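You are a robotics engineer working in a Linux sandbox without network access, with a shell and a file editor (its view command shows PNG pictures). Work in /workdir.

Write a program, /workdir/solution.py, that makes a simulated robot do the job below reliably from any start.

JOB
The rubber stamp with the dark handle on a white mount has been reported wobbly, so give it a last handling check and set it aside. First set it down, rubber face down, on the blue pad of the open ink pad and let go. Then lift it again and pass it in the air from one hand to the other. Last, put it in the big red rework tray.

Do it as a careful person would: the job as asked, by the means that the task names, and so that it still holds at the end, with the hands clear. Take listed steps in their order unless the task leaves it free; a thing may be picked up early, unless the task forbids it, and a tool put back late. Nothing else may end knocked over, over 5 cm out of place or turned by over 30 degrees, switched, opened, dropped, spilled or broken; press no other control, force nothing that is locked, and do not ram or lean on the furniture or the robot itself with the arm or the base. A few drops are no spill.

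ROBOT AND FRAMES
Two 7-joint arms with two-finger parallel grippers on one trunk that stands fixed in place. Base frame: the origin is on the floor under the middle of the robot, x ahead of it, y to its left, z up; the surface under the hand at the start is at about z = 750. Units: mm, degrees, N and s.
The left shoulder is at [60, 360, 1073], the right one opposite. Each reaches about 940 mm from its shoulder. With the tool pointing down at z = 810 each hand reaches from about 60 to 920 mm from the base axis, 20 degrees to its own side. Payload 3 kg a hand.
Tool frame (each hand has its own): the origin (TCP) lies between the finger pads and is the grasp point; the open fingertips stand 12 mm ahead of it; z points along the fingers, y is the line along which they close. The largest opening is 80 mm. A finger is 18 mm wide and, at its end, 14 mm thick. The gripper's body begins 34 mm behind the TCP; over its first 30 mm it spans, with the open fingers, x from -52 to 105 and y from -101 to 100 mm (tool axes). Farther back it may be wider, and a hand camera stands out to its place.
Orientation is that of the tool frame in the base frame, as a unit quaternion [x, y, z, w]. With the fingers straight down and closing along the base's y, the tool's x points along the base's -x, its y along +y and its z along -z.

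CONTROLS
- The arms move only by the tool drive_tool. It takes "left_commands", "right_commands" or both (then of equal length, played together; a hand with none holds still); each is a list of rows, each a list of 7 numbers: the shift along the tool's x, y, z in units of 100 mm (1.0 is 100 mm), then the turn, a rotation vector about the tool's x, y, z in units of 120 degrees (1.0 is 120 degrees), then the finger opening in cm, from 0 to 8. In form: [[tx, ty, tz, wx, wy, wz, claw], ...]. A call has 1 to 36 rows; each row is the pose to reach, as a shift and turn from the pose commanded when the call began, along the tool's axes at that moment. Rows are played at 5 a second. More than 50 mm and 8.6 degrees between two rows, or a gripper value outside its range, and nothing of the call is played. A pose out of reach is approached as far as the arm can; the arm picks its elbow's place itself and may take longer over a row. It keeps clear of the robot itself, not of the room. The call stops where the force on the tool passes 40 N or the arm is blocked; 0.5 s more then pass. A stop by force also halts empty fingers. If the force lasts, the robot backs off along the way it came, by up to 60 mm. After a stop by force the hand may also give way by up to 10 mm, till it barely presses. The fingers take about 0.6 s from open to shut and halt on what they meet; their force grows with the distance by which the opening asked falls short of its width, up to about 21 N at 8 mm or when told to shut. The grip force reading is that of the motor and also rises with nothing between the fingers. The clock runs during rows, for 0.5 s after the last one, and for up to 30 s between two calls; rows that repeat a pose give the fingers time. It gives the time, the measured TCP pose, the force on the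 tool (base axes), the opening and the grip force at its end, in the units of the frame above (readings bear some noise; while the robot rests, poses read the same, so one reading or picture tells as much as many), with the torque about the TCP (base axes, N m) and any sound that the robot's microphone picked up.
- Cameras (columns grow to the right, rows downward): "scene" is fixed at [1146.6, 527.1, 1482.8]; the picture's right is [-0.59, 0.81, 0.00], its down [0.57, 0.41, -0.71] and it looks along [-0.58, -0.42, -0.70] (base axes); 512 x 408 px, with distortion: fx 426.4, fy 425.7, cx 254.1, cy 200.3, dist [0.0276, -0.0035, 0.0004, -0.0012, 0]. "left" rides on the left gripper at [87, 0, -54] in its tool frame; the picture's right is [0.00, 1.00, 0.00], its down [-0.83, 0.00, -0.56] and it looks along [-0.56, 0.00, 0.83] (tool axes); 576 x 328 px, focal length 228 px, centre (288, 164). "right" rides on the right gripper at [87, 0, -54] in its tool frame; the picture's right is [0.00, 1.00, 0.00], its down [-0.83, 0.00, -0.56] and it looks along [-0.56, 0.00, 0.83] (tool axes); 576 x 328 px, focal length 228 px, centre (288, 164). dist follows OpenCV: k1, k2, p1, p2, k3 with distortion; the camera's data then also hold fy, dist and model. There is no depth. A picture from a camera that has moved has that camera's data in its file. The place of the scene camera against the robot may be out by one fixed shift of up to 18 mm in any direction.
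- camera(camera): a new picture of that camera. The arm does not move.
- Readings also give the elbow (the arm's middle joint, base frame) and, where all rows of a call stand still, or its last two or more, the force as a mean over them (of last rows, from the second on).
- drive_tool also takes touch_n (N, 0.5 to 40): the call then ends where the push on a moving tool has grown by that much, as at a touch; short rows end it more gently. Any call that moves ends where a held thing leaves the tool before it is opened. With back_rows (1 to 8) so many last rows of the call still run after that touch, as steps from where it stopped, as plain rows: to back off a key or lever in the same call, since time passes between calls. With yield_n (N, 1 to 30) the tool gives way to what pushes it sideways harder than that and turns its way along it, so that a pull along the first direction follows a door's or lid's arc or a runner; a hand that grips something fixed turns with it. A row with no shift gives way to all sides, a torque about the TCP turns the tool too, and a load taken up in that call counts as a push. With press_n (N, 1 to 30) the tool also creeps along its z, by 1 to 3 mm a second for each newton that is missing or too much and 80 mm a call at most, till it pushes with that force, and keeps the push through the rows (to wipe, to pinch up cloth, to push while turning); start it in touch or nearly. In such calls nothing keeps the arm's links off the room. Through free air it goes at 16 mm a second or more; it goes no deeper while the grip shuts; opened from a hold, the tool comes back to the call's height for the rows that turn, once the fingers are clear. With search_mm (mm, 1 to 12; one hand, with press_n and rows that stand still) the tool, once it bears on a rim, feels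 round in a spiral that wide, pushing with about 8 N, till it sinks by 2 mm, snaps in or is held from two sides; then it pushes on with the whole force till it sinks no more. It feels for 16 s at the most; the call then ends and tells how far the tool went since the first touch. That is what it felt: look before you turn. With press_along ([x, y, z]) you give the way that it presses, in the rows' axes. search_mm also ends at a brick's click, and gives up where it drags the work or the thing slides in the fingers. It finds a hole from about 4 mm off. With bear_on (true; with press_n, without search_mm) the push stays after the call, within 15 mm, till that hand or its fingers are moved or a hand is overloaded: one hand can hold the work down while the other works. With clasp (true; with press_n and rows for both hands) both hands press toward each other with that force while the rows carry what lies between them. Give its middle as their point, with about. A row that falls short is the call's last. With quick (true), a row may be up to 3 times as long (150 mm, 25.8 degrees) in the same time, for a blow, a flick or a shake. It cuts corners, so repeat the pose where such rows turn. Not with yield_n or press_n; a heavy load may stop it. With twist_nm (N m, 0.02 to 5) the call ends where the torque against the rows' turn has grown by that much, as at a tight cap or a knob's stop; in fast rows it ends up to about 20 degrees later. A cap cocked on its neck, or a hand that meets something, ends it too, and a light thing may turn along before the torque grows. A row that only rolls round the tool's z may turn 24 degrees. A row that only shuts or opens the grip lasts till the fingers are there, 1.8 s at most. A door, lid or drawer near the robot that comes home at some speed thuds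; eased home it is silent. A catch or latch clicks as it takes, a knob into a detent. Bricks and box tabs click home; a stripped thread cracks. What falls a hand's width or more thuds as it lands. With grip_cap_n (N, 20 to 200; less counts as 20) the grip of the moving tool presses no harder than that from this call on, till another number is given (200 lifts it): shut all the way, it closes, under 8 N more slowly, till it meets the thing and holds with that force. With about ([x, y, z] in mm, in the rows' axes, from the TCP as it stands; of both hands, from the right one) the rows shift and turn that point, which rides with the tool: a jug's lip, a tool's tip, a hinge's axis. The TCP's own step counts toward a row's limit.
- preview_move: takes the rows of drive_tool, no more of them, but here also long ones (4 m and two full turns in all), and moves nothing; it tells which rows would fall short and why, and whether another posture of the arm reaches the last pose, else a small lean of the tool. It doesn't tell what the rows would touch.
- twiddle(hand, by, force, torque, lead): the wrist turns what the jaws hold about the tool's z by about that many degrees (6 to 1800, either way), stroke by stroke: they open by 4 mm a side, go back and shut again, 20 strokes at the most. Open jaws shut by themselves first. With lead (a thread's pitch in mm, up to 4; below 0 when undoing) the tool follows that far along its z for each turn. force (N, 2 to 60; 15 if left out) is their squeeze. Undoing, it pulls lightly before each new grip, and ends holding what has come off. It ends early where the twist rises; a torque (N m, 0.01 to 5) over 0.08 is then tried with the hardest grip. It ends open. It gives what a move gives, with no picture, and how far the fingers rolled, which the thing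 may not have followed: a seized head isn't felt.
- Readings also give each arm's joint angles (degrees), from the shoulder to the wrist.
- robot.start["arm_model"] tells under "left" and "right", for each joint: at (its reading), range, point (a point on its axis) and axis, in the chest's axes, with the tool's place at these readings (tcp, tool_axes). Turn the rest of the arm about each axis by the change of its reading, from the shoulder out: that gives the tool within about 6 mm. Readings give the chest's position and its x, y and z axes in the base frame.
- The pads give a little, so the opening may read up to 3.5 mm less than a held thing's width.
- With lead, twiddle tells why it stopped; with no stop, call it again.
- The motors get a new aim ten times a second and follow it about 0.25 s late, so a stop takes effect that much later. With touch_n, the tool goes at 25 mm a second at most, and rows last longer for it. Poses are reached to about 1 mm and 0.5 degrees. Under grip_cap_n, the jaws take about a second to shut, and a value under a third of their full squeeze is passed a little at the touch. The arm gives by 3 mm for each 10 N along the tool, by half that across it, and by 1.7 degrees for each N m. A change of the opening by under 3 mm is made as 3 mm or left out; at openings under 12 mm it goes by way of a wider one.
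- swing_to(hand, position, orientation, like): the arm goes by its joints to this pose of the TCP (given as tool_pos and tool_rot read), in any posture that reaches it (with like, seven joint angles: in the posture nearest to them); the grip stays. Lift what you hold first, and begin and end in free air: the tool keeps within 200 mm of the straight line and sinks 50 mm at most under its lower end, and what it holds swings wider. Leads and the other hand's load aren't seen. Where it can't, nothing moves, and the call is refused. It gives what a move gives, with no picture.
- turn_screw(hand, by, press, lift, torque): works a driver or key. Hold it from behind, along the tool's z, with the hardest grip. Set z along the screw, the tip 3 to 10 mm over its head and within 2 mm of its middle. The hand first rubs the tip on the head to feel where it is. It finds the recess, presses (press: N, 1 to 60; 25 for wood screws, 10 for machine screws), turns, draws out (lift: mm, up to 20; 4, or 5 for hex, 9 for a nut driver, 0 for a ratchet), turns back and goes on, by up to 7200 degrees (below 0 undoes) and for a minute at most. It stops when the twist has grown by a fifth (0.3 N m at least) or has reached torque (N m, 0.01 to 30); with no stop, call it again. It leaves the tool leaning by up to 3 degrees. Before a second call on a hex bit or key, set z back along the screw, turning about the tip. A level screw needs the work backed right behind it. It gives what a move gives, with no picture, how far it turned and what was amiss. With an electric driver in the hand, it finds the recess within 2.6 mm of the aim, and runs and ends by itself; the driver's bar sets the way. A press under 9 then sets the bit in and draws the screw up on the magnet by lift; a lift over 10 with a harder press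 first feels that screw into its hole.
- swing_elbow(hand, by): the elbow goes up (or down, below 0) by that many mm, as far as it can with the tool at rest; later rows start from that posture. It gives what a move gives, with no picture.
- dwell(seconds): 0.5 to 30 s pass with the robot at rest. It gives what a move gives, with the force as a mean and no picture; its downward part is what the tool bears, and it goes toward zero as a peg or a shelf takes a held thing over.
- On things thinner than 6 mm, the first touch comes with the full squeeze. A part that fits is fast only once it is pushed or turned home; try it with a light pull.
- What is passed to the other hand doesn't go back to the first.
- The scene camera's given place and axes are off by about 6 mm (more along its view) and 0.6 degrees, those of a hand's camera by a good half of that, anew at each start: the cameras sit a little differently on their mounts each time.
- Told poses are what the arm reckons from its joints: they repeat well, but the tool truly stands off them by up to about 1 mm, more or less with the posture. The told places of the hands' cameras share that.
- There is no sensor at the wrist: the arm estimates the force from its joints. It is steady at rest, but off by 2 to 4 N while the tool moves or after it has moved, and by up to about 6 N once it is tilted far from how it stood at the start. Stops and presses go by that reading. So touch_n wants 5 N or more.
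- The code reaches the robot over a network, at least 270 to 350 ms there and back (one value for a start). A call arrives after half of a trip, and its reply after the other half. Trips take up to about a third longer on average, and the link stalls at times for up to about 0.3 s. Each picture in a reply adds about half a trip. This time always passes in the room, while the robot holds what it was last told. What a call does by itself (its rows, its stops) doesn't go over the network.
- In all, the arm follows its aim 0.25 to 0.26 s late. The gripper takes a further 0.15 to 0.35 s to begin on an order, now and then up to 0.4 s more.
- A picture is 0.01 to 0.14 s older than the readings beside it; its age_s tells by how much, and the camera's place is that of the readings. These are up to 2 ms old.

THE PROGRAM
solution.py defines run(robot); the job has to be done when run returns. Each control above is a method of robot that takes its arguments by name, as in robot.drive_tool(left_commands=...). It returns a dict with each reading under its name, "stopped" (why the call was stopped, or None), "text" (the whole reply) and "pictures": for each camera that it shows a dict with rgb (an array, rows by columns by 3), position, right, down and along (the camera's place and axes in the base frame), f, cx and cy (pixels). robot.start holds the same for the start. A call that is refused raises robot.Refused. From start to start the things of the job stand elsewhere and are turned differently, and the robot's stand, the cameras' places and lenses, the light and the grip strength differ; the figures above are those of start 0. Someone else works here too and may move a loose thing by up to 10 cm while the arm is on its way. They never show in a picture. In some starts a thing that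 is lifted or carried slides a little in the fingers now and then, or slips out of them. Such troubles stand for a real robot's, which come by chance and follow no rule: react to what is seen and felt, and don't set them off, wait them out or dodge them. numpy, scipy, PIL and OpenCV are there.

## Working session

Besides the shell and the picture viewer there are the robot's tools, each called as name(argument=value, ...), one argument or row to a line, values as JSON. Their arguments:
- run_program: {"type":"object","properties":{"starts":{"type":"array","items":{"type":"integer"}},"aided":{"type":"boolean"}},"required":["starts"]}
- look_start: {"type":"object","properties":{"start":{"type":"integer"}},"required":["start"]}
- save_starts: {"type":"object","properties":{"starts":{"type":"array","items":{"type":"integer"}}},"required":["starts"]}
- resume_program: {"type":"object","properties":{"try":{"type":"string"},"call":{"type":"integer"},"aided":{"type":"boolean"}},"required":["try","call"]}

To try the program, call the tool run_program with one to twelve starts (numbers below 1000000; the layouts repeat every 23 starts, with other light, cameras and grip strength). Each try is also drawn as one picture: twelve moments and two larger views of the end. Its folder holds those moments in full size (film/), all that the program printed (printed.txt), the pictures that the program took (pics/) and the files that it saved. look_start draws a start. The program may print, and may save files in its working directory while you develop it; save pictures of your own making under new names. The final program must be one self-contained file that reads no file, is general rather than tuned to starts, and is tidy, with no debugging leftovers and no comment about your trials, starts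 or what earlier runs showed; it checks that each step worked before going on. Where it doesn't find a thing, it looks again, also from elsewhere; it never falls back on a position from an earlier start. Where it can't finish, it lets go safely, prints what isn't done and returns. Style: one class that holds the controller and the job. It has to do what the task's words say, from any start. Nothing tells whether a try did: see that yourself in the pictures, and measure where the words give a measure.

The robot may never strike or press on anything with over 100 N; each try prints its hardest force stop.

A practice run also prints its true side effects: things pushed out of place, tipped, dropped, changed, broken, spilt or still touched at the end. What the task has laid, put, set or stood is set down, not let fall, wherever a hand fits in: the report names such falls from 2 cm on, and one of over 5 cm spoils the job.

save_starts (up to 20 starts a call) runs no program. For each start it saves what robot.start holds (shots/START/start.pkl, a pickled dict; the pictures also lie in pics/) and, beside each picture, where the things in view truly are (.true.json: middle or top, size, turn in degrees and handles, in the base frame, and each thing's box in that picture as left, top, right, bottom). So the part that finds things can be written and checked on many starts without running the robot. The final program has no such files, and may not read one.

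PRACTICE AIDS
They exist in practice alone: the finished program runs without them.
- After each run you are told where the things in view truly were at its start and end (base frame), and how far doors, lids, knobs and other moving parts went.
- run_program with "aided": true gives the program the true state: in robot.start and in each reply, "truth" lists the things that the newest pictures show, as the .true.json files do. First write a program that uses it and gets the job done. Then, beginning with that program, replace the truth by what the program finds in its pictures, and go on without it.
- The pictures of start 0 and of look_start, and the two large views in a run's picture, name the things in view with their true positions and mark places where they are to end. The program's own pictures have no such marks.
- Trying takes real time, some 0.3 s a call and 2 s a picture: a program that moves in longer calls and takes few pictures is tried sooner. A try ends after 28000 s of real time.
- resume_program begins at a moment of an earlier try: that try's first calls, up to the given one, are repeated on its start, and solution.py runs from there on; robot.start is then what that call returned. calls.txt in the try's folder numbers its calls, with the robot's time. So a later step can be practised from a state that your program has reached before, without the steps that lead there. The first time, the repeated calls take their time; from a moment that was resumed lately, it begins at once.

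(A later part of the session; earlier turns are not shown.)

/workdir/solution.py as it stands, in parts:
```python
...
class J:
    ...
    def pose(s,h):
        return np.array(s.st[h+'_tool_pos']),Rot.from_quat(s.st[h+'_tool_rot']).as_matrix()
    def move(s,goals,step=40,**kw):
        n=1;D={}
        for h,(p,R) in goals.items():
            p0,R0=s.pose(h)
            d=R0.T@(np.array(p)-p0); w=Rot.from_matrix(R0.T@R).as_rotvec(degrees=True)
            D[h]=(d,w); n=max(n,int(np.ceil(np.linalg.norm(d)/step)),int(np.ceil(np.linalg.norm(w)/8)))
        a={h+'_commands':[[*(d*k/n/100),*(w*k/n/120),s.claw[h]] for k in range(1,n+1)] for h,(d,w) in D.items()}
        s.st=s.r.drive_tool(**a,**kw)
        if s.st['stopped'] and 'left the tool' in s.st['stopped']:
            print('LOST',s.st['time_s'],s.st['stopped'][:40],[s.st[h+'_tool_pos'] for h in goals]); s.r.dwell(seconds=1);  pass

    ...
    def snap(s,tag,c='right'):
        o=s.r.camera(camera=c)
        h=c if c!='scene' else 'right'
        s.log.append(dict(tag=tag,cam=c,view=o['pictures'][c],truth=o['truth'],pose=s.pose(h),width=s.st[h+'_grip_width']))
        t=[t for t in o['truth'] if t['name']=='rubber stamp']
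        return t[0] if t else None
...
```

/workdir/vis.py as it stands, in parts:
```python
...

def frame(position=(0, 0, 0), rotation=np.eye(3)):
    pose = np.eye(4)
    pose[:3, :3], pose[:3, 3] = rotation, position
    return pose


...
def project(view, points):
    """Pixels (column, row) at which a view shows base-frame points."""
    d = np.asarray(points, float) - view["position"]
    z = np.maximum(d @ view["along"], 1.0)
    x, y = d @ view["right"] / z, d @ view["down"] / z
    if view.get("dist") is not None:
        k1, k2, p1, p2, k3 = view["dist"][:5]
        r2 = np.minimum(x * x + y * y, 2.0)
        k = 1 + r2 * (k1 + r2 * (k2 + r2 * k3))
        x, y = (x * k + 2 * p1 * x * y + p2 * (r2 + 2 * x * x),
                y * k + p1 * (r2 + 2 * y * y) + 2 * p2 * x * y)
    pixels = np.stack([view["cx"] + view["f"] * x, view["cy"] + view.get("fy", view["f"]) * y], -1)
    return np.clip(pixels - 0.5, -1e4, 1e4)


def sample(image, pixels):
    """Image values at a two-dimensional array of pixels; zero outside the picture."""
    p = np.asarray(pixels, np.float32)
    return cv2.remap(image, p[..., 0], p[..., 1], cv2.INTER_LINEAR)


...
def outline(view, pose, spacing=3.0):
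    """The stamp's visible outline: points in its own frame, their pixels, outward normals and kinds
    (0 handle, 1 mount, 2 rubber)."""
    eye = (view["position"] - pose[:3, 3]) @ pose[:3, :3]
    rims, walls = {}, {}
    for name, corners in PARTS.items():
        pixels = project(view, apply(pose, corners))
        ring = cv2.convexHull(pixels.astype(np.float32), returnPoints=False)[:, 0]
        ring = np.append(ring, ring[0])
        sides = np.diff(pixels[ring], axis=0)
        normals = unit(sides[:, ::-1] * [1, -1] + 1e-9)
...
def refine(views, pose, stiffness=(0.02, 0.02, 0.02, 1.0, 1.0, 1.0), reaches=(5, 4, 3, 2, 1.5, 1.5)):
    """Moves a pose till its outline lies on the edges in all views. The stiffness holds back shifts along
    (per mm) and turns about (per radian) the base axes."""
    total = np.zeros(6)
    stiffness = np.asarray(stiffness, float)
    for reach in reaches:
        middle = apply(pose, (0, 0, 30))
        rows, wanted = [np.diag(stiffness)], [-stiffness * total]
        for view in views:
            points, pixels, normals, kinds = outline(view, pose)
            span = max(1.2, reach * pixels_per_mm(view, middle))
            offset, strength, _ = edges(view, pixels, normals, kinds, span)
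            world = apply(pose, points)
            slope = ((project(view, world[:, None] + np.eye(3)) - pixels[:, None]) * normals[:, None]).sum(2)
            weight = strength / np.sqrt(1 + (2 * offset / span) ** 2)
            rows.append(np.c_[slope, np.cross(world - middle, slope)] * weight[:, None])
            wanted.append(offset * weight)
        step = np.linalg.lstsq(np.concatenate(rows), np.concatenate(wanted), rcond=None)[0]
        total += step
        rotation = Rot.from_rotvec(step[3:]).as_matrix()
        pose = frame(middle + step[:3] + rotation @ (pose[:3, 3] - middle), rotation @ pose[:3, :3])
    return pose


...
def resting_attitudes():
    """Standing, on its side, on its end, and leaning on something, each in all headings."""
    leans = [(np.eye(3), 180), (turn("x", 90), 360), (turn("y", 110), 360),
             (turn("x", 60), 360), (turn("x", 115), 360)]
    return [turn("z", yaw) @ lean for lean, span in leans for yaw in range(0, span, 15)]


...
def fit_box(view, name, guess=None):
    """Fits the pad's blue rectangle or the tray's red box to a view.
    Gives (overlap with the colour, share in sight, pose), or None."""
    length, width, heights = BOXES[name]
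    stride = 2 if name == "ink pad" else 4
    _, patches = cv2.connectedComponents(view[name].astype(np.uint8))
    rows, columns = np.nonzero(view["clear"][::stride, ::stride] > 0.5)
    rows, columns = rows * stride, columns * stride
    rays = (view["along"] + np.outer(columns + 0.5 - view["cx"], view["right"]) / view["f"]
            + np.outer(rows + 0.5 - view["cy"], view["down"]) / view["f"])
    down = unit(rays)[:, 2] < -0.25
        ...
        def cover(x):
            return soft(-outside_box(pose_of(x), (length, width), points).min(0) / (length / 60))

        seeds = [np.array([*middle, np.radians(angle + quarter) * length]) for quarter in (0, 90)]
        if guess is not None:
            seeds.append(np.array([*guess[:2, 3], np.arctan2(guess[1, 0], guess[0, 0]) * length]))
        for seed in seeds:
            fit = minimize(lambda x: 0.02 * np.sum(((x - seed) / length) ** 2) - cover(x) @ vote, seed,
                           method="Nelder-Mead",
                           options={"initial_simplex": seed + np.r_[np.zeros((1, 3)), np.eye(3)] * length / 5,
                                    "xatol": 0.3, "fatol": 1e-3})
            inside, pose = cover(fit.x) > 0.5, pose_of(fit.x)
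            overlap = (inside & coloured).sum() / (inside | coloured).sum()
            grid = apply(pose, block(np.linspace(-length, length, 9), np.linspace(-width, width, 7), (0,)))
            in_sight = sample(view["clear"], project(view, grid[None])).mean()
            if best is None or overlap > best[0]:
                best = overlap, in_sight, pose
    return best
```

```bash
cd /workdir; cat > main.py <<'E'
"""Inks the rubber stamp, passes it from the right hand to the left, and lays it in the rework tray.

Poses are 4 x 4 matrices in the base frame, lengths are in mm and angles in degrees.
"""
import cv2
import numpy as np
from scipy.optimize import minimize
from scipy.spatial.transform import Rotation as Rot

TABLE = 750.0
PAD_TOP, TRAY_FLOOR = TABLE + 14.0, TABLE + 3.5
BENCH = (230, 980), (-620, 620)
UP = np.array([0.0, 0.0, 1.0])
FINGERS_DOWN = np.diag([-1.0, 1.0, -1.0])
CAMERA_MOUNT = np.array([87.0, 0.0, -54.0])
SHOULDER = {"left": np.array([60.0, 360.0, 1073.0]), "right": np.array([60.0, -360.0, 1073.0])}
SIDE = {"left": 1, "right": -1}
OTHER = {"left": "right", "right": "left"}
HANDOVER = np.array([560.0, -60.0, 915.0])

# Half length, half width, and the heights above the bench at which the thing's colour shows.
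BOXES = {"ink pad": (51.0, 32.0, (14.0,)), "tray": (202.0, 152.0, (70.0, 35.0, 0.0))}

# The stamp's frame: origin in the middle of the rubber face, x along the mount, z up the handle.
HALF_LENGTH, HALF_WIDTH, RUBBER_TOP, MOUNT_TOP = 29.0, 13.0, 2.5, 18.5
NECK = [(MOUNT_TOP, 7.5), (39.5, 6.5)]  # (height, radius)
KNOB = [(39.5, 6.5), (59.5, 13.5), (74.0, 8.5)]
KNOB_MIDDLE, NECK_MIDDLE, MOUNT_MIDDLE = (np.array([0.0, 0.0, z]) for z in (59.5, 32.0, 10.5))
KNOB_GRIP, NECK_GRIP, MOUNT_GRIP = 25.5, 13.0, 57.5  # the openings read when each is held

STANDING_LEAN = 70.0  # the most that the right hand leans to stand a fallen stamp up


# ---------------------------------------------------------------- geometry

def unit(v):
    return np.asarray(v, float) / np.linalg.norm(v, axis=-1, keepdims=True)


def turn(axis, degrees):
    return Rot.from_euler(axis, degrees, degrees=True).as_matrix()


def wrap(degrees):
    return (degrees + 180) % 360 - 180


def frame(position=(0, 0, 0), rotation=np.eye(3)):
    pose = np.eye(4)
    pose[:3, :3], pose[:3, 3] = rotation, position
    return pose


def apply(pose, points):
    return np.asarray(points, float) @ pose[:3, :3].T + pose[:3, 3]


def at_height(pose, z):
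    return frame((pose[0, 3], pose[1, 3], z), pose[:3, :3])


def backed(tool, distance):
    return tool @ frame((0, 0, -distance))


def distance(a, b):
    return np.linalg.norm(a[:3, 3] - b[:3, 3])


def angle(a, b):
    return np.degrees(np.arccos(np.clip(np.dot(unit(a), unit(b)), -1, 1)))


def heading(pose):
    return np.degrees(np.arctan2(pose[1, 0], pose[0, 0]))


def block(xs, ys, zs):
    return np.array([[x, y, z] for x in xs for y in ys for z in zs], float)


def circle(radius, count):
    a = np.linspace(0, 2 * np.pi, count, endpoint=False)
    return radius * np.c_[np.cos(a), np.sin(a), np.zeros(count)]


def lathe(profile):
    return np.concatenate([circle(radius, 24) + z * UP for z, radius in profile])


def around(point, radius):
    return (point[0] - radius, point[0] + radius), (point[1] - radius, point[1] + radius)


def plane_grid(area, step, height):
    x, y = np.meshgrid(np.arange(*area[0], step), np.arange(*area[1], step), indexing="ij")
    return np.dstack([x, y, np.full(x.shape, height)])


def outside_box(pose, name, points):
    """How far points lie outside the pad's or the tray's rectangle; below zero inside it."""
    local = np.abs((points[..., :2] - pose[:2, 3]) @ pose[:2, :2])
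    return np.maximum(local[..., 0] - BOXES[name][0], local[..., 1] - BOXES[name][1])


PARTS = {
    "knob": lathe(KNOB),
    "neck": lathe(NECK),
    "mount": block((-HALF_LENGTH, HALF_LENGTH), (-HALF_WIDTH, HALF_WIDTH), (RUBBER_TOP, MOUNT_TOP)),
    "rubber": block((1 - HALF_LENGTH, HALF_LENGTH - 1), (1 - HALF_WIDTH, HALF_WIDTH - 1), (0, RUBBER_TOP)),
}
CORNERS = np.concatenate(list(PARTS.values()))


# ---------------------------------------------------------------- the arms

def finger_points(opening):
    """Points on both fingers, in the tool frame."""
    one = np.r_[block((-9, 0, 9), (0, 7, 14), (12, 2)), block((-10, 10), (9, 20), (-12,)),
                block((-11, 11), (5, 28), (-26,))] + [0, opening / 2, 0]
    return np.r_[one, one * [1, -1, 1]]


def hand_points(opening):
    """Points on the fingers, the gripper's body and its camera, in the tool frame."""
    return np.r_[finger_points(opening), block((-30, 0, 30), np.linspace(-100, 100, 9), (-34,)),
                 block((-52,), (-22, 0, 22), (-34,)), block((80, 105), (-22, 0, 22), (-42,))]


def bearing(hand, position):
    reach = np.asarray(position)[:2] - SHOULDER[hand][:2]
    return np.degrees(np.arctan2(reach[1], reach[0]))


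def easy_twist(hand, position):
    """The turn about the vertical that puts the wrist's last joint in the middle of its range."""
    return bearing(hand, position) - 45 * SIDE[hand]


def pointing_down(twist, lean=0.0):
    """A tool orientation; a positive lean raises the camera's side."""
    return turn("z", twist) @ FINGERS_DOWN @ turn("y", lean)


def twist_and_lean(hand, tool):
    """Splits a tool's orientation into a turn about the vertical, within the wrist's range, and a lean."""
    axis = np.cross(-UP, tool[:3, 2])
    lean = axis * angle(-UP, tool[:3, 2]) / max(np.linalg.norm(axis), 1e-9)
    level = Rot.from_rotvec(-lean, degrees=True).as_matrix() @ tool[:3, :3] @ FINGERS_DOWN
    easy = easy_twist(hand, tool[:3, 3])
    return np.r_[easy + wrap(heading(level) - easy), lean]


def strain(hand, tool):
    """How awkward a pose is for an arm: 0 is easy, and over 1 is out of its range."""
    wrist = backed(tool, 207)[:3, 3] - SHOULDER[hand]
    out = np.hypot(wrist[0], wrist[1]) - 88
    twist = abs(twist_and_lean(hand, tool)[0] - easy_twist(hand, tool[:3, 3]))
    return max((np.hypot(out, wrist[2]) - 600) / 100, (220 - out) / 100, twist / 140)


def glide(hand, start, goal, step):
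    """Evenly paced poses from start to goal that keep the wrist from winding past its stop."""
    first, last = twist_and_lean(hand, start), twist_and_lean(hand, goal)
    swing = abs(last[0] - first[0]) + np.linalg.norm(last[1:] - first[1:])
    count = int(np.ceil(max(distance(start, goal) / step, swing / min(7.5, step / 4), 1e-3)))
    poses = []
    for share in np.linspace(0, 1, count + 1)[1:]:
        now = first + share * (last - first)
        rotation = Rot.from_rotvec(now[1:], degrees=True).as_matrix() @ pointing_down(now[0])
        poses.append(frame(start[:3, 3] + share * (goal[:3, 3] - start[:3, 3]), rotation))
    return poses


def viewpoint(hand, point, height, lean=0.0, twist=0.0):
    """A tool pose over a point of the bench, drawn in to where the arm reaches with ease."""
    ahead = bearing(hand, point)
    wanted = np.linalg.norm(np.asarray(point)[:2] - SHOULDER[hand][:2])
    reach = np.clip(wanted, 320, 690 - 3.5 * lean)
    lean = max(0.0, lean - max(0.0, wanted - reach) / 8)
    position = SHOULDER[hand] + turn("z", ahead)[:, 0] * reach
    return frame((position[0], position[1], TABLE + height), pointing_down(ahead + twist, lean))


# ---------------------------------------------------------------- pictures

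def soft(x):
    return 0.5 + 0.5 * np.tanh(x / 2)


def project(view, points):
    """Pixels (column, row) at which a view shows base-frame points."""
    d = np.asarray(points, float) - view["position"]
    z = np.maximum(d @ view["along"], 1.0)
    x, y = d @ view["right"] / z, d @ view["down"] / z
    if view.get("dist") is not None:
        k1, k2, p1, p2, k3 = view["dist"][:5]
        r2 = np.minimum(x * x + y * y, 2.0)
        k = 1 + r2 * (k1 + r2 * (k2 + r2 * k3))
        x, y = (x * k + 2 * p1 * x * y + p2 * (r2 + 2 * x * x),
                y * k + p1 * (r2 + 2 * y * y) + 2 * p2 * x * y)
    pixels = np.stack([view["cx"] + view["f"] * x, view["cy"] + view.get("fy", view["f"]) * y], -1)
    return np.clip(pixels - 0.5, -1e4, 1e4)


def pixels_per_mm(view, point):
    return view["f"] / max((point - view["position"]) @ view["along"], 30.0)


def sample(image, pixels):
    """Image values at a two-dimensional array of pixels; zero outside the picture."""
    p = np.asarray(pixels, np.float32)
    return cv2.remap(image, p[..., 0], p[..., 1], cv2.INTER_LINEAR)


def camera_place(picture, tool, opening):
    """Where a hand camera truly sits in its tool frame, from where it sees the two dark finger pads.
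    Gives (how clearly the pads show, place)."""
    view = dict(picture, position=CAMERA_MOUNT, **{k: picture[k] @ tool[:3, :3] for k in ("right", "down", "along")})
    corners = np.array([[8.6, 3, 10.2], [8.6, 10, 10.2], [8.6, 10, -5.3],
                        [8.6, 8.6, -5.3], [-8.6, 8.6, -5.3], [-8.6, 3, -5.3]]) + [0, opening / 2, 0]
    starts, sides = corners[[0, 1, 3, 4]], corners[[1, 2, 4, 5]] - corners[[0, 1, 3, 4]]
    points = np.concatenate([np.linspace(a + 0.2 * side, a + 0.8 * side, 8) for a, side in zip(starts, sides)])
    points, ahead = (np.r_[p, p * [1, -1, 1]] for p in (points, points + np.repeat(sides, 8, 0) / 100))
    outward = unit(project(view, ahead) - project(view, points))[:, ::-1] * [1, -1] * np.sign(points[:, 1:2])
    grey = cv2.GaussianBlur(picture["rgb"].astype(np.float32).mean(2), (0, 0), 0.8)
    best, grid = np.zeros(3), block(*[np.linspace(-10, 10, 21)] * 3)
    for scale in (1, 0.1):
        shifts = best + grid * scale
        pixels = project(view, points - shifts[:, None])
        scores = np.sqrt(np.maximum(sample(grey, pixels + outward) - sample(grey, pixels - outward), 0) + 4).mean(1)
        best = shifts[scores.argmax()]
    return scores.max(), CAMERA_MOUNT + best


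def analyse(picture):
    """A view: the picture with maps of what each pixel looks like, and of which pixels are unobstructed."""
    rgb = cv2.GaussianBlur(picture["rgb"].astype(np.float32), (0, 0), 0.5)
    light = rgb.mean(2)
    green, blue = (rgb[..., 1] - rgb[..., 0]) / (light + 25), (rgb[..., 2] - rgb[..., 1]) / (light + 25)
    dark = soft((0.17 - np.hypot(green - 0.05, blue - 0.02)) / 0.025) * soft((150 - light) / 12)
    pale = soft((0.16 - np.hypot(green + 0.01, blue + 0.04)) / 0.025) * (0.3 + 0.7 * soft((light - 120) / 15))
    rubber = np.maximum(soft((-green - 0.12) / 0.04), soft((blue - 0.2) / 0.05)) * soft((140 - light) / 12)
    return {**picture,
            "looks": np.dstack([dark, pale, np.maximum(rubber, 0.5 * dark)]).astype(np.float32),
            "tone": np.dstack([np.log(light + 25), 1.5 * green, 1.5 * blue]).astype(np.float32),
            "bench": ((green > 0.13) & (blue < -0.03) & (light > 45)).astype(np.float32),
            "ink pad": (blue > 0.2) & (blue > 0.9 * green) & (light > 45),
            "tray": (green < -0.17) & (blue > -0.2),
            "clear": np.pad(np.ones(np.subtract(light.shape, 4), np.float32), 2)}


def without(view, solids):
    """The view with the pixels of some convex solids marked as obstructed."""
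    clear = view["clear"].copy()
    for corners in solids:
        if ((corners - view["position"]) @ view["along"]).min() > 10:
            hull = cv2.convexHull(project(view, corners).round().astype(np.int32))
            cv2.fillConvexPoly(clear, hull, 0)
            cv2.polylines(clear, [hull], True, 0, 3)
    return dict(view, clear=clear)


def finger_solids(tool, opening):
    tip = block((-9, 9), (0, 14), (-6, 11))
    shank = np.r_[block((-11, 11), (8, 16), (-6,)), block((-12, 12), (0, 30), (-34,))]
    return [apply(tool, (part + [0, opening / 2, 0]) * [1, side, 1]) for part in (tip, shank) for side in (1, -1)]


# ---------------------------------------------------------------- finding the stamp

def outline(view, pose, spacing):
    """The stamp's visible outline: points in its own frame, their pixels, outward normals and kinds
    (0 handle, 1 mount, 2 rubber)."""
    rims, walls = {}, {}
    for name, corners in PARTS.items():
        pixels = project(view, apply(pose, corners))
        ring = cv2.convexHull(pixels.astype(np.float32), returnPoints=False)[:, 0]
        ring = np.append(ring, ring[0])
        normals = unit(np.diff(pixels[ring], axis=0)[:, ::-1] * [1, -1] + 1e-9)
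        run = np.r_[0, np.cumsum(np.linalg.norm(np.diff(corners[ring], axis=0), axis=1))]
        at = np.arange(spacing / 2, run[-1], spacing)
        side = np.searchsorted(run, at) - 1
        share = ((at - run[side]) / np.diff(run)[side])[:, None]
        rims[name] = corners[ring[side]] * (1 - share) + corners[ring[side + 1]] * share, normals[side]
        walls[name] = normals, (normals * pixels[ring[:-1]]).sum(1)
    eye_height = (view["position"] - pose[:3, 3]) @ pose[:3, 2]
    if eye_height > MOUNT_TOP:
        hidden_by = {"knob": ["neck"], "neck": ["knob"], "mount": ["knob", "neck"]}
    else:
        hidden_by = {"knob": ["neck", "mount"], "neck": ["knob", "mount"], "mount": []}
        if eye_height < -15:
            hidden_by.update(mount=["rubber"], rubber=[])
    found = []
    for name, others in hidden_by.items():
        points, normals = rims[name]
        pixels = project(view, apply(pose, points))
        keep = np.ones(len(points), bool)
        for other in others:
            keep &= (pixels @ walls[other][0].T - walls[other][1]).max(1) > (2.0 if other == "rubber" else 0.3)
        kinds = np.full(keep.sum(), {"mount": 1, "rubber": 2}.get(name, 0))
        found.append((points[keep], pixels[keep], normals[keep], kinds))
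    return [np.concatenate(column) for column in zip(*found)]


def edges(view, pixels, normals, kinds, reach):
    """For each outline pixel: how far along its normal the fitting edge lies, how clear that edge is,
    and whether the place is in sight at all."""
    if not len(kinds):
        return np.zeros(0), np.zeros(0), np.zeros(0, bool)
    steps = np.arange(-np.ceil(reach) - 2, np.ceil(reach) + 2.1, 0.5)
    lines = pixels[:, None] + steps[:, None] * normals[:, None]
    rows, middle = np.arange(len(kinds)), len(steps) // 2
    tone, clear = sample(view["tone"], lines), sample(view["clear"], lines)
    like = sample(view["looks"], lines)[rows, :, kinds]
    jump = np.linalg.norm(tone[:, 6:-2] - tone[:, 2:-6], axis=2)
    inside, outside, steps = like[:, :-8], like[:, 8:], steps[4:-4]
    strength = jump / (jump + 0.15) * np.sqrt(inside) * (1 - 0.5 * outside * inside)
    strength *= np.minimum(clear[:, :-8], clear[:, 8:]) * np.exp(-0.5 * (steps / reach) ** 2)
    best = strength.argmax(1)
    peak = jump ** 3 * (np.abs(steps - steps[best][:, None]) <= 1.0) + 1e-12
    in_sight = clear[:, middle - 4:middle + 5].min(1) > 0.5
    return (peak * steps).sum(1) / peak.sum(1), strength[rows, best] * in_sight, in_sight


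def likeness(views, pose):
    """How well the views show the stamp in this pose: about 0.55 where it is, under 0.33 on clutter."""
    sums = np.zeros((2, 3)) + [0, 0, 2]
    for view in views:
        _, pixels, normals, kinds = outline(view, pose, 4.0)
        scale = pixels_per_mm(view, apply(pose, NECK_MIDDLE))
        _, strength, seen = edges(view, pixels, normals, kinds, max(1.0, scale))
        if seen.any():
            body = sample(view["looks"], (pixels - 3.7 * scale * normals)[None])[0]
            filled = np.choose(kinds, [body[:, 0], body[:, 1], body[:, 1:].max(1)])
            sums += [[strength[p].sum(), filled[p].sum(), p.sum()] for p in (seen & (kinds == 0), seen & (kinds > 0))]
    return np.sqrt(np.prod(sums[:, :2] / sums[:, 2:]))


def refine(views, pose, stiffness=(0.02, 0.02, 0.02, 1, 1, 1)):
    """Moves a pose till its outline lies on the edges in all views. The stiffness holds back shifts along
    (per mm) and turns about (per radian) the base axes."""
    total = np.zeros(6)
    for reach in (5, 4, 3, 2, 1.5, 1.5):
        middle = apply(pose, NECK_MIDDLE)
        rows, wanted = [np.diag(stiffness)], [-total * stiffness]
        for view in views:
            points, pixels, normals, kinds = outline(view, pose, 3.0)
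            span = max(1.2, reach * pixels_per_mm(view, middle))
            offset, strength, _ = edges(view, pixels, normals, kinds, span)
            world = apply(pose, points)
            slope = ((project(view, world[:, None] + np.eye(3)) - pixels[:, None]) * normals[:, None]).sum(2)
            weight = strength / np.sqrt(1 + (2 * offset / span) ** 2)
            rows.append(np.c_[slope, np.cross(world - middle, slope)] * weight[:, None])
            wanted.append(offset * weight)
        step = np.linalg.lstsq(np.concatenate(rows), np.concatenate(wanted), rcond=None)[0]
        total += step
        rotation = Rot.from_rotvec(step[3:]).as_matrix()
        pose = frame(middle + step[:3] + rotation @ (pose[:3, 3] - middle), rotation @ pose[:3, :3])
    return pose


def best_fit(views, guesses, **options):
    """The best of the refined guesses, as (likeness, pose)."""
    poses = [refine(views, guess, **options) for guess in guesses]
    return max(((likeness(views, pose), pose) for pose in poses), key=lambda fit: fit[0], default=(0.0, None))


def resting_attitudes():
    """Standing, on its side, on its end, and leaning on something, each in all headings."""
    leans = [(np.eye(3), 180), (turn("x", 90), 360), (turn("y", 110), 360),
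             (turn("x", 60), 360), (turn("x", 115), 360)]
    return [turn("z", yaw) @ lean for lean, span in leans for yaw in range(0, span, 15)]


def stamp_candidates(view, area):
    """Poses at which a view may show the stamp, as (likeness, pose), best first."""
    dark, pale, rubber = cv2.split(view["looks"] * view["clear"][..., None])
    solid = np.maximum(pale, 0.6 * np.maximum(dark, rubber))
    grid = plane_grid(area, 3.0, TABLE + 45)
    spots = grid[sample(dark, project(view, grid)) > 0.4][:30000]
    if not len(spots):
        return []

    def seen(image, centres, offsets):
        return sample(image, project(view, centres[:, None] + offsets))

    merit = (seen(dark, spots, circle(7, 6)).mean(1) * (1.3 - seen(dark, spots, circle(21, 10)).mean(1))
             * (0.3 + seen(pale, spots, np.r_[circle(22, 10), circle(48, 20)]).max(1)))
    order = np.argsort(-merit)[:500]
    spots, merit = spots[order], merit[order]
    rays = spots - view["position"]
    stem, body = block((0,), (0,), (26, 34, 42, 50, 68)), block((-23, -12, 12, 23), (-7, 7), (7, 14))
    guesses = []
    for rotation in resting_attitudes():
        mount = PARTS["mount"] @ rotation.T
        halo = mount + unit((mount - mount.mean(0)) * [1, 1, 0] + 1e-6) * 9
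        rise = TABLE + 5 + (KNOB_MIDDLE - CORNERS).dot(rotation[2]).max() - view["position"][2]
        origins = view["position"] + rays * rise / rays[:, 2:] - rotation @ KNOB_MIDDLE
        scores = (merit * (0.2 + seen(dark, origins, stem @ rotation.T).mean(1))
                  * seen(solid, origins, body @ rotation.T).mean(1) ** 2 * (1.3 - seen(solid, origins, halo).mean(1)))
        for _ in range(3):
            best = scores.argmax()
            guesses.append((scores[best], frame(origins[best], rotation), spots[best]))
            scores[np.linalg.norm(spots - spots[best], axis=1) < 30] = 0
    tried, found = [], []
    for score, pose, spot in sorted(guesses, key=lambda guess: -guess[0]):
        if score > 0 and len(tried) < 30 and sum(np.linalg.norm(spot - other) < 30 for other in tried) < 8:
            tried.append(spot)
            found.append(best_fit([view], [pose], stiffness=(0.02, 0.02, 0.15, 4, 4, 1)))
    return sorted(found, key=lambda fit: -fit[0])


# ---------------------------------------------------------------- finding the pad and the tray

def fit_box(view, name, guess=None):
    """Fits the pad's blue rectangle or the tray's red box to a view.
    Gives (overlap with its colour, share of it in sight, pose)."""
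    length, width, heights = BOXES[name]
    stride = 2 if name == "ink pad" else 4
    _, patches = cv2.connectedComponents(view[name].astype(np.uint8))
    rows, columns = (index * stride for index in np.nonzero(view["clear"][::stride, ::stride] > 0.5))
    rays = (view["along"] + np.outer(columns + 0.5 - view["cx"], view["right"]) / view["f"]
            + np.outer(rows + 0.5 - view["cy"], view["down"]) / view["f"])
    down = unit(rays)[:, 2] < -0.25
    rays, patch = rays[down], patches[rows[down], columns[down]]
    hits = np.array([view["position"] + rays * (TABLE + h - view["position"][2]) / rays[:, 2:] for h in heights])
    areas = (stride / view["f"] * (TABLE + heights[0] - view["position"][2])) ** 2 / np.abs(rays[:, 2]) ** 3
    face = block(np.linspace(-length, length, 9), np.linspace(-width, width, 7), (0,))

    def pose_of(x):
        return frame((x[0], x[1], TABLE + heights[0]), turn("z", np.degrees(x[2] / length)))

    def cover(x, points):
        return soft(-outside_box(pose_of(x), name, points).min(0) * 60 / length)

    def misfit(x, seed, points, votes):
        return 0.02 * np.sum(((x - seed) / length) ** 2) - cover(x, points) @ votes

    best = 0.0, 0.0, None
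    for label in np.nonzero(np.bincount(patch, areas)[1:] > 0.6 * length * width)[0] + 1:
        middle, _, yaw = cv2.minAreaRect(hits[0, patch == label, :2].astype(np.float32))
        near = np.linalg.norm(hits[0, :, :2] - middle, axis=1) < 2.5 * length
        points, coloured = hits[:, near], patch[near] > 0
        if not coloured.any() or not all(low < value < high for value, (low, high) in zip(middle, BENCH)):
            continue
        seeds = [(middle, yaw, 0.0), (middle, yaw + 90, 0.0)]
        if guess is not None:
            seeds.append((guess[:2, 3], heading(guess), 0.02))
        for position, yaw, trust in seeds:
            seed = np.r_[position, np.radians(yaw) * length]
            options = {"initial_simplex": seed + np.eye(4, 3) * length / 5, "xatol": 0.3, "fatol": 1e-3}
            x = minimize(misfit, seed, (seed, points, (2.0 * coloured - 1) / coloured.sum()), "Nelder-Mead",
                         options=options).x
            inside = cover(x, points) > 0.5
            overlap = (inside & coloured).sum() / (inside | coloured).sum() + trust
            if overlap > best[0]:
                best = overlap, sample(view["clear"], project(view, apply(pose_of(x), face)[None])).mean(), pose_of(x)
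    return best


# ---------------------------------------------------------------- grips

def grip_options(stamp):
    """Ways to take the stamp as it rests, as (tool pose, opening read when held, part held)."""
    axis = stamp[:3, 2]
    if angle(axis, UP) < 30:
        return [(stamp @ frame(KNOB_MIDDLE - UP, pointing_down(twist, lean)), KNOB_GRIP, "top")
                for twist in (90, -90) for lean in (0, -12, 12)]
    across = unit(np.cross(UP, axis))
    options = []
    for twist, lean in [(0, -20), (0, -10), (0, 0), (0, 18), (180, 18), (180, 0), (180, -15)]:
        rotation = np.c_[np.cross(across, UP), -across, -UP] @ turn("z", twist) @ turn("y", lean)
        for part, middle, width in (("knob", KNOB_MIDDLE, KNOB_GRIP), ("neck", NECK_MIDDLE, NECK_GRIP)):
            tool = frame(apply(stamp, middle) + 3 * UP, rotation)
            fingers = np.concatenate([apply(backed(tool, back), finger_points(width)) for back in (0, 8, 16, 24)])
            reach = np.abs(apply(np.linalg.inv(stamp), fingers) - MOUNT_MIDDLE)
            if not (reach < [HALF_LENGTH + 2, HALF_WIDTH + 2, 9.5]).all(1).any():
                options.append((tool, width, part))
        if lean == 0 and abs(stamp[2, 0]) < 0.2:
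            closing = stamp[:3, 0] * np.sign(stamp[:3, 0] @ rotation[:, 1])
            options.append((mount_grip(stamp, closing, -UP), MOUNT_GRIP, "mount"))
    return options


def mount_grip(stamp, closing, approach):
    """The tool pose that closes on the two ends of the mount."""
    ahead = unit(approach - closing * (approach @ closing))
    return frame(apply(stamp, MOUNT_MIDDLE) - 3 * ahead, np.c_[np.cross(closing, ahead), closing, ahead])


def lean_to_stand(held):
    """The tool's lean at which a stamp, given in the tool frame, is upright."""
    return np.degrees(np.arctan2(held[0, 2], -held[2, 2]))


def can_stand(held):
    """Whether the right hand can put a stamp held like this down so that it ends on its rubber face."""
    by_knob = np.linalg.norm(apply(held, KNOB_MIDDLE)) < 10
    settles_from = 32 if abs(held[1, 1]) > 0.9 else 12
    return by_knob and -35 < lean_to_stand(held) < STANDING_LEAN + settles_from


def resting_lean(held):
    """A small lean of the tool that brings the stamp nearest to standing or to lying level."""
    lean = lean_to_stand(held)
    return np.clip(lean - 90 * np.clip(np.round(lean / 90), -1, 1), -15, 20)


def held_squarely(held):
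    """Whether the knob is held from above with the mount along the closing line, as pad and handover need."""
    return (angle(held[:3, 2], -UP) < 20 and abs(held[1, 0]) > 0.94
            and np.linalg.norm(apply(held, KNOB_MIDDLE) - [0, 0, 1]) < 8)


# ---------------------------------------------------------------- the job

class StampJob:
    """The controller and the job. A step that goes wrong raises RuntimeError; the hands then draw back,
    and the job goes on from its first unfinished step."""

    def __init__(self, robot):
        self.robot = robot
        self.readings = robot.start
        self.claw = {"left": 80.0, "right": 80.0}
        self.cameras = {hand: camera_place(robot.start["pictures"][hand], self.tool(hand), self.opening(hand))
                        for hand in SIDE}
        self.views = []
        self.places = {"ink pad": None, "tray": None}
        self.last_seen = None  # the stamp's pose when it was last seen or held
        self.holder = self.held = None  # the hand that has the stamp, and the stamp's pose in its tool frame
        self.failed_grips = []
        self.inked = self.passed = self.stowed = False

    # ---- moving

    def tool(self, hand):
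        return frame(self.readings[hand + "_tool_pos"], Rot.from_quat(self.readings[hand + "_tool_rot"]).as_matrix())

    def opening(self, hand):
        return self.readings[hand + "_grip_width"]

    def drive(self, hand, poses, **options):
        """Plays tool poses in one call. Tells whether it ended at a touch."""
        steps = np.linalg.inv(self.tool(hand)) @ np.array(poses)
        turns = Rot.from_matrix(steps[:, :3, :3]).as_rotvec(degrees=True)
        rows = np.c_[steps[:, :3, 3] / 100, turns / 120, np.full(len(steps), self.claw[hand] / 10)]
        self.readings = self.robot.drive_tool(**{hand + "_commands": rows.tolist()}, **options)
        stopped = self.readings["stopped"]
        if self.holder:
            self.last_seen = self.tool(self.holder) @ self.held
            if self.opening(self.holder) < 6 or "left the tool" in (stopped or ""):
                self.holder = None
                raise RuntimeError("the stamp slipped out of the fingers")
        if stopped and "touch_n" not in options:
            raise RuntimeError(f"the {hand} arm was stopped")
        return bool(stopped)

    def move(self, hand, goal, step=None, **options):
        """Goes straight to a pose. Tells whether it ended at a touch."""
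        poses = glide(hand, self.tool(hand), goal, step or (30 if hand == self.holder else 45))
        return any(self.drive(hand, poses[first:first + 22], **options) for first in range(0, len(poses), 22))

    def set_claw(self, hand, opening):
        self.claw[hand] = opening
        self.drive(hand, [self.tool(hand)] * 2)

    def depth(self, hand, tool):
        """How far the hand and what it holds reach below the TCP in this orientation."""
        points = hand_points(self.opening(hand))
        if hand == self.holder:
            points = np.r_[points, apply(self.held, CORNERS)]
        return -(points @ tool[2, :3]).min()

    def travel(self, hand, goal):
        """Goes up, across and down to a pose, clear of what stands on the bench."""
        start = self.tool(hand)
        path = [start] + glide(hand, start, goal, 40)
        clearance = 45 if hand == self.holder else 100
        if self.places["tray"] is not None:
            if outside_box(self.places["tray"], "tray", np.array(path)[:, :3, 3]).min() < 75:
                clearance = max(clearance, 92)
        height = TABLE + clearance + max(self.depth(hand, pose) for pose in path)
        if len(path) > 2 and start[2, 3] < height - 3:
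            self.move(hand, at_height(start, height))
        if len(path) > 2 and goal[2, 3] < height - 3:
            self.move(hand, at_height(goal, height))
        self.move(hand, goal)

    def arrive(self, hand, goal):
        """Corrects what is left of the way to a pose, and makes sure that the tool is there."""
        for _ in range(3):
            now = self.tool(hand)
            if distance(now, goal) < 2.5 and max(angle(now[:3, k], goal[:3, k]) for k in (1, 2)) < 2:
                return
            self.move(hand, goal)
        raise RuntimeError(f"the {hand} hand does not reach its place")

    def feel_to(self, hand, goal, step, force):
        """Goes slowly to a pose, once more if the first touch comes early. Tells whether something was touched."""
        touched = self.move(hand, goal, step, touch_n=force)
        if touched and distance(self.tool(hand), goal) > 10 and abs(self.push(hand)) < force:
            touched = self.move(hand, goal, step, touch_n=force)
        return touched

    def push(self, hand):
        return self.readings[hand + "_wrist_force"] @ self.tool(hand)[:3, 2]

    def park(self, hand):
        goal = frame((450, 400 * SIDE[hand], 1080), pointing_down(0))
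        if distance(self.tool(hand), goal) > 30:
            self.claw[hand] = 80.0
            self.travel(hand, goal)

    # ---- looking

    def look(self, camera):
        picture = dict(self.robot.camera(camera=camera)["pictures"][camera])
        if camera in SIDE:
            if self.cameras[camera][0] < 7 and self.opening(camera) > 75:
                fresh = camera_place(picture, self.tool(camera), self.opening(camera))
                self.cameras[camera] = max(self.cameras[camera], fresh, key=lambda fit: fit[0])
            picture["position"] = apply(self.tool(camera), self.cameras[camera][1])
        fingers = [solid for hand in SIDE for solid in finger_solids(self.tool(hand), self.opening(hand))]
        view = without(analyse(picture), fingers)
        if camera in SIDE:
            self.views = self.views[-19:] + [view]
        return view

    def see_place(self, name, view, stamp=None):
        """Updates the pad's or the tray's pose from a view. Tells whether the view showed it well enough."""
        if stamp is not None:
            view = without(view, [apply(stamp, corners) for corners in PARTS.values()])
        known = self.places[name]
        overlap, in_sight, pose = fit_box(view, name, known)
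        if overlap < 0.85:
            return False
        confirmed = known is not None and distance(pose, known) < 15 and in_sight > 0.2
        if confirmed or in_sight > 0.5:
            self.places[name] = pose
        return confirmed or in_sight > 0.5

    def find_place(self, name, hand):
        """Looks for the pad or the tray: where the scene camera hints at it, then all over that side."""
        points = [np.array([x, y * SIDE[hand], TABLE]) for x, y in ((520, 200), (420, 30), (680, 330), (400, 380))]
        overlap, _, hint = fit_box(self.look("scene"), name)
        if overlap > 0.7:
            points.insert(0, hint[:3, 3])
        for point in points:
            self.travel(hand, viewpoint(hand, point, 260 if hand == self.holder else 320, lean=24))
            if self.see_place(name, self.look(hand), self.last_seen if self.holder else None):
                return
        raise RuntimeError(f"the {name} is not found")

    def examine(self, hand, point):
        """Looks closely from two or three sides for the stamp near a point. Gives its pose and those views."""
        views, guesses = [], []
        for twist, height, lean in ((-30, 150, 0), (40, 150, 0), (0, 190, 24)):
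            self.travel(hand, viewpoint(hand, point, height, lean, -twist * SIDE[hand]))
            views.append(self.look(hand))
            found = stamp_candidates(views[-1], around(point, 140))
            guesses += [pose for _, pose in found[:6]]
            if found and found[0][0] > 0.4:
                point = apply(found[0][1], NECK_MIDDLE)
            for first in range(len(views) - 1):
                score, pose = best_fit(views[first:], guesses)
                if score > 0.4 and min(likeness([view], pose) for view in views[first:]) > 0.25:
                    return pose, views[first:]
        return None

    def find_stamp(self, hand):
        """Surveys the bench, first where the stamp last was, and examines what looks like it."""
        points = [np.array([x, y * SIDE[hand], TABLE])
                  for x, y in ((520, 210), (450, 0), (680, 250), (380, 420), (600, -130))]
        if self.last_seen is not None:
            points.insert(0, self.last_seen[:3, 3])
        self.claw[hand] = 80.0
        for point in points:
            self.travel(hand, viewpoint(hand, point, 320, lean=24))
            view = self.look(hand)
            self.see_place("ink pad", view)
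            found = stamp_candidates(view, BENCH)
            if not found or found[0][0] < 0.42:
                found += stamp_candidates(self.look("scene"), BENCH)
            examined = []
            for score, pose in sorted(found, key=lambda fit: -fit[0]):
                if score > 0.3 and len(examined) < 2 and all(distance(pose, other) > 90 for other in examined):
                    examined.append(pose)
                    result = self.examine(hand, apply(pose, NECK_MIDDLE))
                    if result:
                        self.last_seen = result[0]
                        return result
        self.last_seen = None
        raise RuntimeError("the stamp is not found")

    def review_grip(self, *more_views):
        """Measures anew how the stamp sits in the fingers. Gives the holder's view."""
        view, tool = self.look(self.holder), self.tool(self.holder)
        views, steady = [view, *more_views], (0.2, 0.2, 0.2, 6, 6, 6)
        score, pose = best_fit(views, [tool @ self.held], stiffness=steady)
        if score < 0.45:
            slid = [tool @ frame(rotation=turn("y", swing)) @ self.held for swing in (-40, -25, -12, 12, 25, 40)]
            slid += [frame(-drop * UP) @ tool @ self.held for drop in (5, 10)]
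            other_score, other_pose = best_fit(views, slid, stiffness=steady)
            if other_score > score + 0.08:
                score, pose = other_score, other_pose
        if score > 0.33:
            self.held, self.last_seen = np.linalg.inv(tool) @ pose, pose
        return view

    def obstruction(self, points):
        """How likely it is that something is in the way, summed over each row of points. A point is known
        to be free where some view has shown bare bench behind it."""
        free = np.max([sample(view["bench"] * view["clear"], project(view, points)) for view in self.views], 0)
        height = points[..., 2] - TABLE
        risk = (1 - free) * np.interp(height, (18, 22, 36, 40, 100, 104), (1, 0.2, 0.2, 0.02, 0.02, 0))
        if self.places["tray"] is not None:
            outside = outside_box(self.places["tray"], "tray", points)
            risk = np.where((outside < 8) & (height < 78), 50.0 * (outside > -18), risk)
        return (risk + 50 * (height < 0)).sum(-1)

    # ---- picking up and setting down

    def choose_grip(self, hand, stamp):
        """The grip with the most room and the least strain, as (tool pose, opening when held, opening to
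        come with); None if the hand reaches none."""
        best, lowest = None, 100.0
        for tool, width, part in grip_options(stamp):
            opening = 78.0 if part == "mount" else 60.0 if part == "top" else width + 16
            held = np.linalg.inv(tool) @ stamp
            cost = self.obstruction(apply(tool, hand_points(opening))[None])[0] + 2 * strain(hand, tool)
            cost += 30 * sum(np.abs(tool - failed).max() < 5 and angle(tool[:3, 0], failed[:3, 0]) < 5
                             for failed in self.failed_grips)
            if part == "top":
                cost += abs(lean_to_stand(held)) / 6
            elif hand == "right" and not self.passed:
                cost += max(0.0, lean_to_stand(held) - STANDING_LEAN) / 20 if can_stand(held) else 6
            else:
                cost += angle(tool[:3, 2], -UP) / 10 + {"mount": 0, "knob": 2, "neck": 2}[part]
            if cost < lowest and strain(hand, tool) < 1:
                best, lowest = (tool, width, opening), cost
        return best

    def pick(self, hand, sighting=None):
        """Picks the stamp up; with the other hand where this one cannot get at it."""
        stamp, views = sighting or self.find_stamp(hand)
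        choice = self.choose_grip(hand, stamp)
        if choice is None:
            self.park(hand)
            hand = OTHER[hand]
            choice = self.choose_grip(hand, stamp)
        if choice is None:
            raise RuntimeError("no hand can get at the stamp")
        goal, width, opening = choice
        grip = np.linalg.inv(stamp) @ goal
        self.claw[hand] = opening
        hover = backed(goal, 55)
        if angle(self.tool(hand)[:3, 0], hover[:3, 0]) > 8 or distance(self.tool(hand), hover) > 25:
            self.travel(hand, hover)
        view = self.look(hand)
        checked = refine(views + [view], stamp)
        if likeness([view], checked) < 0.3 or distance(checked, stamp) > 6:
            raise RuntimeError("the stamp is no longer where it was")
        goal = checked @ grip
        self.failed_grips.append(goal)
        self.arrive(hand, backed(goal, 55))
        self.feel_to(hand, goal, 5, 7)
        if distance(self.tool(hand), goal) > 3.5:
            raise RuntimeError("something is in the fingers' way")
        if likeness([self.look(hand)], checked) < 0.12:
            raise RuntimeError("the stamp is not between the fingers")
        self.close_on(hand, width)
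        self.failed_grips.clear()
        self.holder, self.held = hand, np.linalg.inv(self.tool(hand)) @ checked
        self.move(hand, frame(45 * UP) @ self.tool(hand), 15)
        self.review_grip()

    def close_on(self, hand, width):
        """Shuts the fingers, and opens them again unless they hold something this wide."""
        opening = self.claw[hand]
        self.set_claw(hand, 0.0)
        if abs(self.opening(hand) - width) > 4.5:
            self.set_claw(hand, opening)
            raise RuntimeError(f"the {hand} fingers did not close on the stamp")

    def set_down(self, goal, surface):
        """Lowers the stamp at goal till it bears on the surface, lets go and draws back."""
        hand = self.holder
        level = surface + self.depth(hand, goal)
        self.arrive(hand, at_height(goal, max(self.tool(hand)[2, 3], level + 20)))
        if self.tool(hand)[2, 3] > level + 35:
            self.move(hand, at_height(goal, level + 30), 20)
        touched = self.feel_to(hand, at_height(goal, level + 5), 5, 6)
        if not touched or self.tool(hand)[2, 3] < level + 8:
            touched = self.feel_to(hand, at_height(goal, level - 6), 1.2, 5)
        if not touched or self.tool(hand)[2, 3] > level + 6:
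            raise RuntimeError("the stamp did not come to rest at the expected height")
        self.holder = None
        self.set_claw(hand, min(80.0, self.opening(hand) + 24))
        self.move(hand, frame(25 * UP) @ backed(self.tool(hand), 30), 15)

    def set_aside(self):
        """Puts the stamp on a free part of the bench: upright where the grip allows it, or else turned so
        that the next grip will."""
        hand, taker = self.holder, "left" if self.passed else "right"
        twist, lean = -45 * SIDE[OTHER[hand]], resting_lean(self.held)
        if hand == "right" and not self.passed and can_stand(self.held):
            lean = min(lean_to_stand(self.held), STANDING_LEAN)
            twist = -90 if lean > 20 else 45
        points = np.r_[hand_points(self.opening(hand) + 24), circle(55, 8) - 130 * UP, circle(70, 8) - 207 * UP]
        plot = np.r_[circle(15, 6), circle(35, 12), circle(55, 16), circle(80, 16) + 20 * UP] + UP
        goals, rows, costs = [], [], []
        for spot in plane_grid(((360, 700), (-420, 40)), 20, TABLE).reshape(-1, 3):
            goal = frame(spot, pointing_down(bearing(hand, spot) + twist, lean))
            goal = at_height(goal, TABLE + self.depth(hand, goal) + 1)
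            if max(strain(hand, goal), strain(taker, frame(spot, pointing_down(easy_twist(taker, spot))))) < 0.9:
                goals.append(goal)
                rows.append(np.r_[apply(goal, points), plot + [*apply(goal @ self.held, NECK_MIDDLE)[:2], TABLE]])
                costs.append(distance(goal, self.tool(hand)) / 200 + abs(spot[0] - 540) / 100)
        goal = goals[np.argmin(self.obstruction(np.array(rows)) + costs)]
        self.travel(hand, frame(45 * UP) @ goal)
        self.review_grip()
        self.set_down(goal, TABLE)
        self.travel(hand, viewpoint(hand, goal[:3, 3], 200))
        if hand != taker:
            self.park(hand)

    def hold_by_knob(self, sighting=None):
        """Ends with the right hand holding the stamp from above."""
        for _ in range(5):
            if self.holder is None:
                self.pick("right", sighting)
            if self.holder == "right" and held_squarely(self.held):
                return
            self.set_aside()
            sighting = None
        raise RuntimeError("the stamp does not get upright")

    def bring_over(self, name, plan, clearance):
        """Carries the stamp over the pad or the tray, following it if it has been moved. Gives the tool
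        pose that plan wants there."""
        hand = self.holder
        for _ in range(4):
            if self.places[name] is None:
                self.find_place(name, hand)
            goal = plan()
            self.travel(hand, at_height(goal, TABLE + clearance + self.depth(hand, goal)))
            view = self.review_grip()
            if not self.see_place(name, view, self.last_seen):
                self.find_place(name, hand)
            elif np.linalg.norm((plan() - goal)[:2, 3]) < 20:
                return plan()
        raise RuntimeError(f"the {name} does not stay in place")

    # ---- the steps

    def pose_on_pad(self):
        """The tool pose that stands the stamp lengthwise in the middle of the blue pad."""
        tools = [self.places["ink pad"] @ frame(rotation=turn("z", yaw)) @ np.linalg.inv(self.held) for yaw in (0, 180)]
        nearness = [angle(tool[:3, 0], self.tool("right")[:3, 0]) / 600 for tool in tools]
        return tools[np.argmin([strain("right", tool) + near for tool, near in zip(tools, nearness)])]

    def ink(self):
        """Stands the stamp on the pad and lets go. Gives the sighting of it there."""
        self.hold_by_knob()
        goal = self.bring_over("ink pad", self.pose_on_pad, 47)
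        if not held_squarely(self.held):
            raise RuntimeError("the stamp has slid in the fingers")
        self.set_down(goal, PAD_TOP)
        self.readings = self.robot.dwell(seconds=1.0)
        view = self.look("right")
        score, stamp = best_fit([view], [self.last_seen], stiffness=(0.02, 0.02, 0.2, 4, 4, 1))
        if score < 0.35 or angle(stamp[:3, 2], UP) > 7 or not self.see_place("ink pad", view, stamp):
            raise RuntimeError("the stamp is not seen standing on the pad")
        if outside_box(self.places["ink pad"], "ink pad", apply(stamp, PARTS["rubber"])).max() > -2:
            raise RuntimeError("the rubber face is not wholly on the pad")
        self.inked = True
        return stamp, [view]

    def hand_over(self, sighting):
        """The right hand shows the mount to the left one, which comes at a right angle and takes its ends."""
        self.hold_by_knob(sighting)
        taking = turn("x", -45) @ pointing_down(-90)

        def taking_pose():
            if not held_squarely(self.held):
                raise RuntimeError("the stamp has slid in the fingers")
            stamp = self.last_seen
            return mount_grip(stamp, stamp[:3, 0] * np.sign(stamp[:3, 0] @ taking[:, 1]), taking[:, 2])

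        self.travel("right", frame(HANDOVER, turn("x", 45) @ pointing_down(90)))
        self.review_grip()
        self.claw["left"] = 80.0
        self.travel("left", backed(taking_pose(), 150))
        self.move("left", backed(taking_pose(), 55), 30)
        self.review_grip(self.look("left"))
        goal = taking_pose()
        self.arrive("left", backed(goal, 55))
        self.feel_to("left", goal, 5, 7)
        self.review_grip(self.look("left"))
        if distance(self.tool("left"), taking_pose()) > 9:
            raise RuntimeError("the mount is not between the left fingers")
        self.arrive("left", taking_pose())
        self.close_on("left", MOUNT_GRIP)
        self.holder, self.held = "left", np.linalg.inv(self.tool("left")) @ self.last_seen
        self.set_claw("right", 70.0)
        self.passed = True
        self.move("right", backed(self.tool("right"), 110), 25)

    def pose_in_tray(self):
        """A tool pose near the tray's middle, in easy reach and with the hand clear of the walls."""
        tray, lean = self.places["tray"], resting_lean(self.held)
        points = np.r_[hand_points(80), apply(self.held, CORNERS)]
        best, lowest = None, np.inf
        for quarter in (0, 90, 180, 270):
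            rotation = pointing_down(heading(tray) + quarter, lean)
            for spot in apply(tray, block(range(-120, 121, 15), range(-90, 91, 15), (-50,))):
                tool = frame(spot, rotation)
                cost = (max(0.0, outside_box(tray, "tray", apply(tool, points)).max() + 45) / 10
                        + 6 * max(0.0, strain("left", tool) - 0.4) + distance(tool, tray) / 150)
                if cost < lowest:
                    best, lowest = tool, cost
        return best

    def put_away(self):
        """Sets the stamp down in the tray with the left hand, and sees that it rests there."""
        if self.holder != "right":
            self.park("right")
        while self.holder != "left":
            if self.holder:
                self.set_aside()
            self.pick("left")
        self.set_down(self.bring_over("tray", self.pose_in_tray, 92), TRAY_FLOOR)
        self.claw["left"] = 80.0
        self.move("left", at_height(self.tool("left"), TABLE + 170))
        view = self.look("left")
        guesses = [pose for _, pose in stamp_candidates(view, around(self.last_seen[:3, 3], 100))[:3]]
        score, stamp = best_fit([view], [self.last_seen] + guesses)
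        if score < 0.35:
            stamp, _ = self.find_stamp("left")
        self.see_place("tray", view, stamp)
        if outside_box(self.places["tray"], "tray", apply(stamp, CORNERS)).max() > 0:
            raise RuntimeError("the stamp is not in the tray")
        self.stowed = True

    def draw_back(self):
        """After a mishap, takes the hands out of close quarters."""
        for hand in sorted(SIDE, key=lambda name: name == self.holder):
            tool = self.tool(hand)
            if hand == self.holder:
                self.move(hand, at_height(tool, max(tool[2, 3], TABLE + 50 + self.depth(hand, tool))), 15)
            elif tool[2, 3] < TABLE + 250:
                self.move(hand, backed(tool, 70), 20)
        self.readings = self.robot.dwell(seconds=1.0)
        idle = OTHER[self.holder or ("left" if self.passed else "right")]
        self.park(idle)
        if self.holder:
            self.review_grip()

    def work(self):
        """Does the steps that are still to do."""
        if self.places["tray"] is None:
            self.park("right")
            self.find_place("tray", "left")
            self.park("left")
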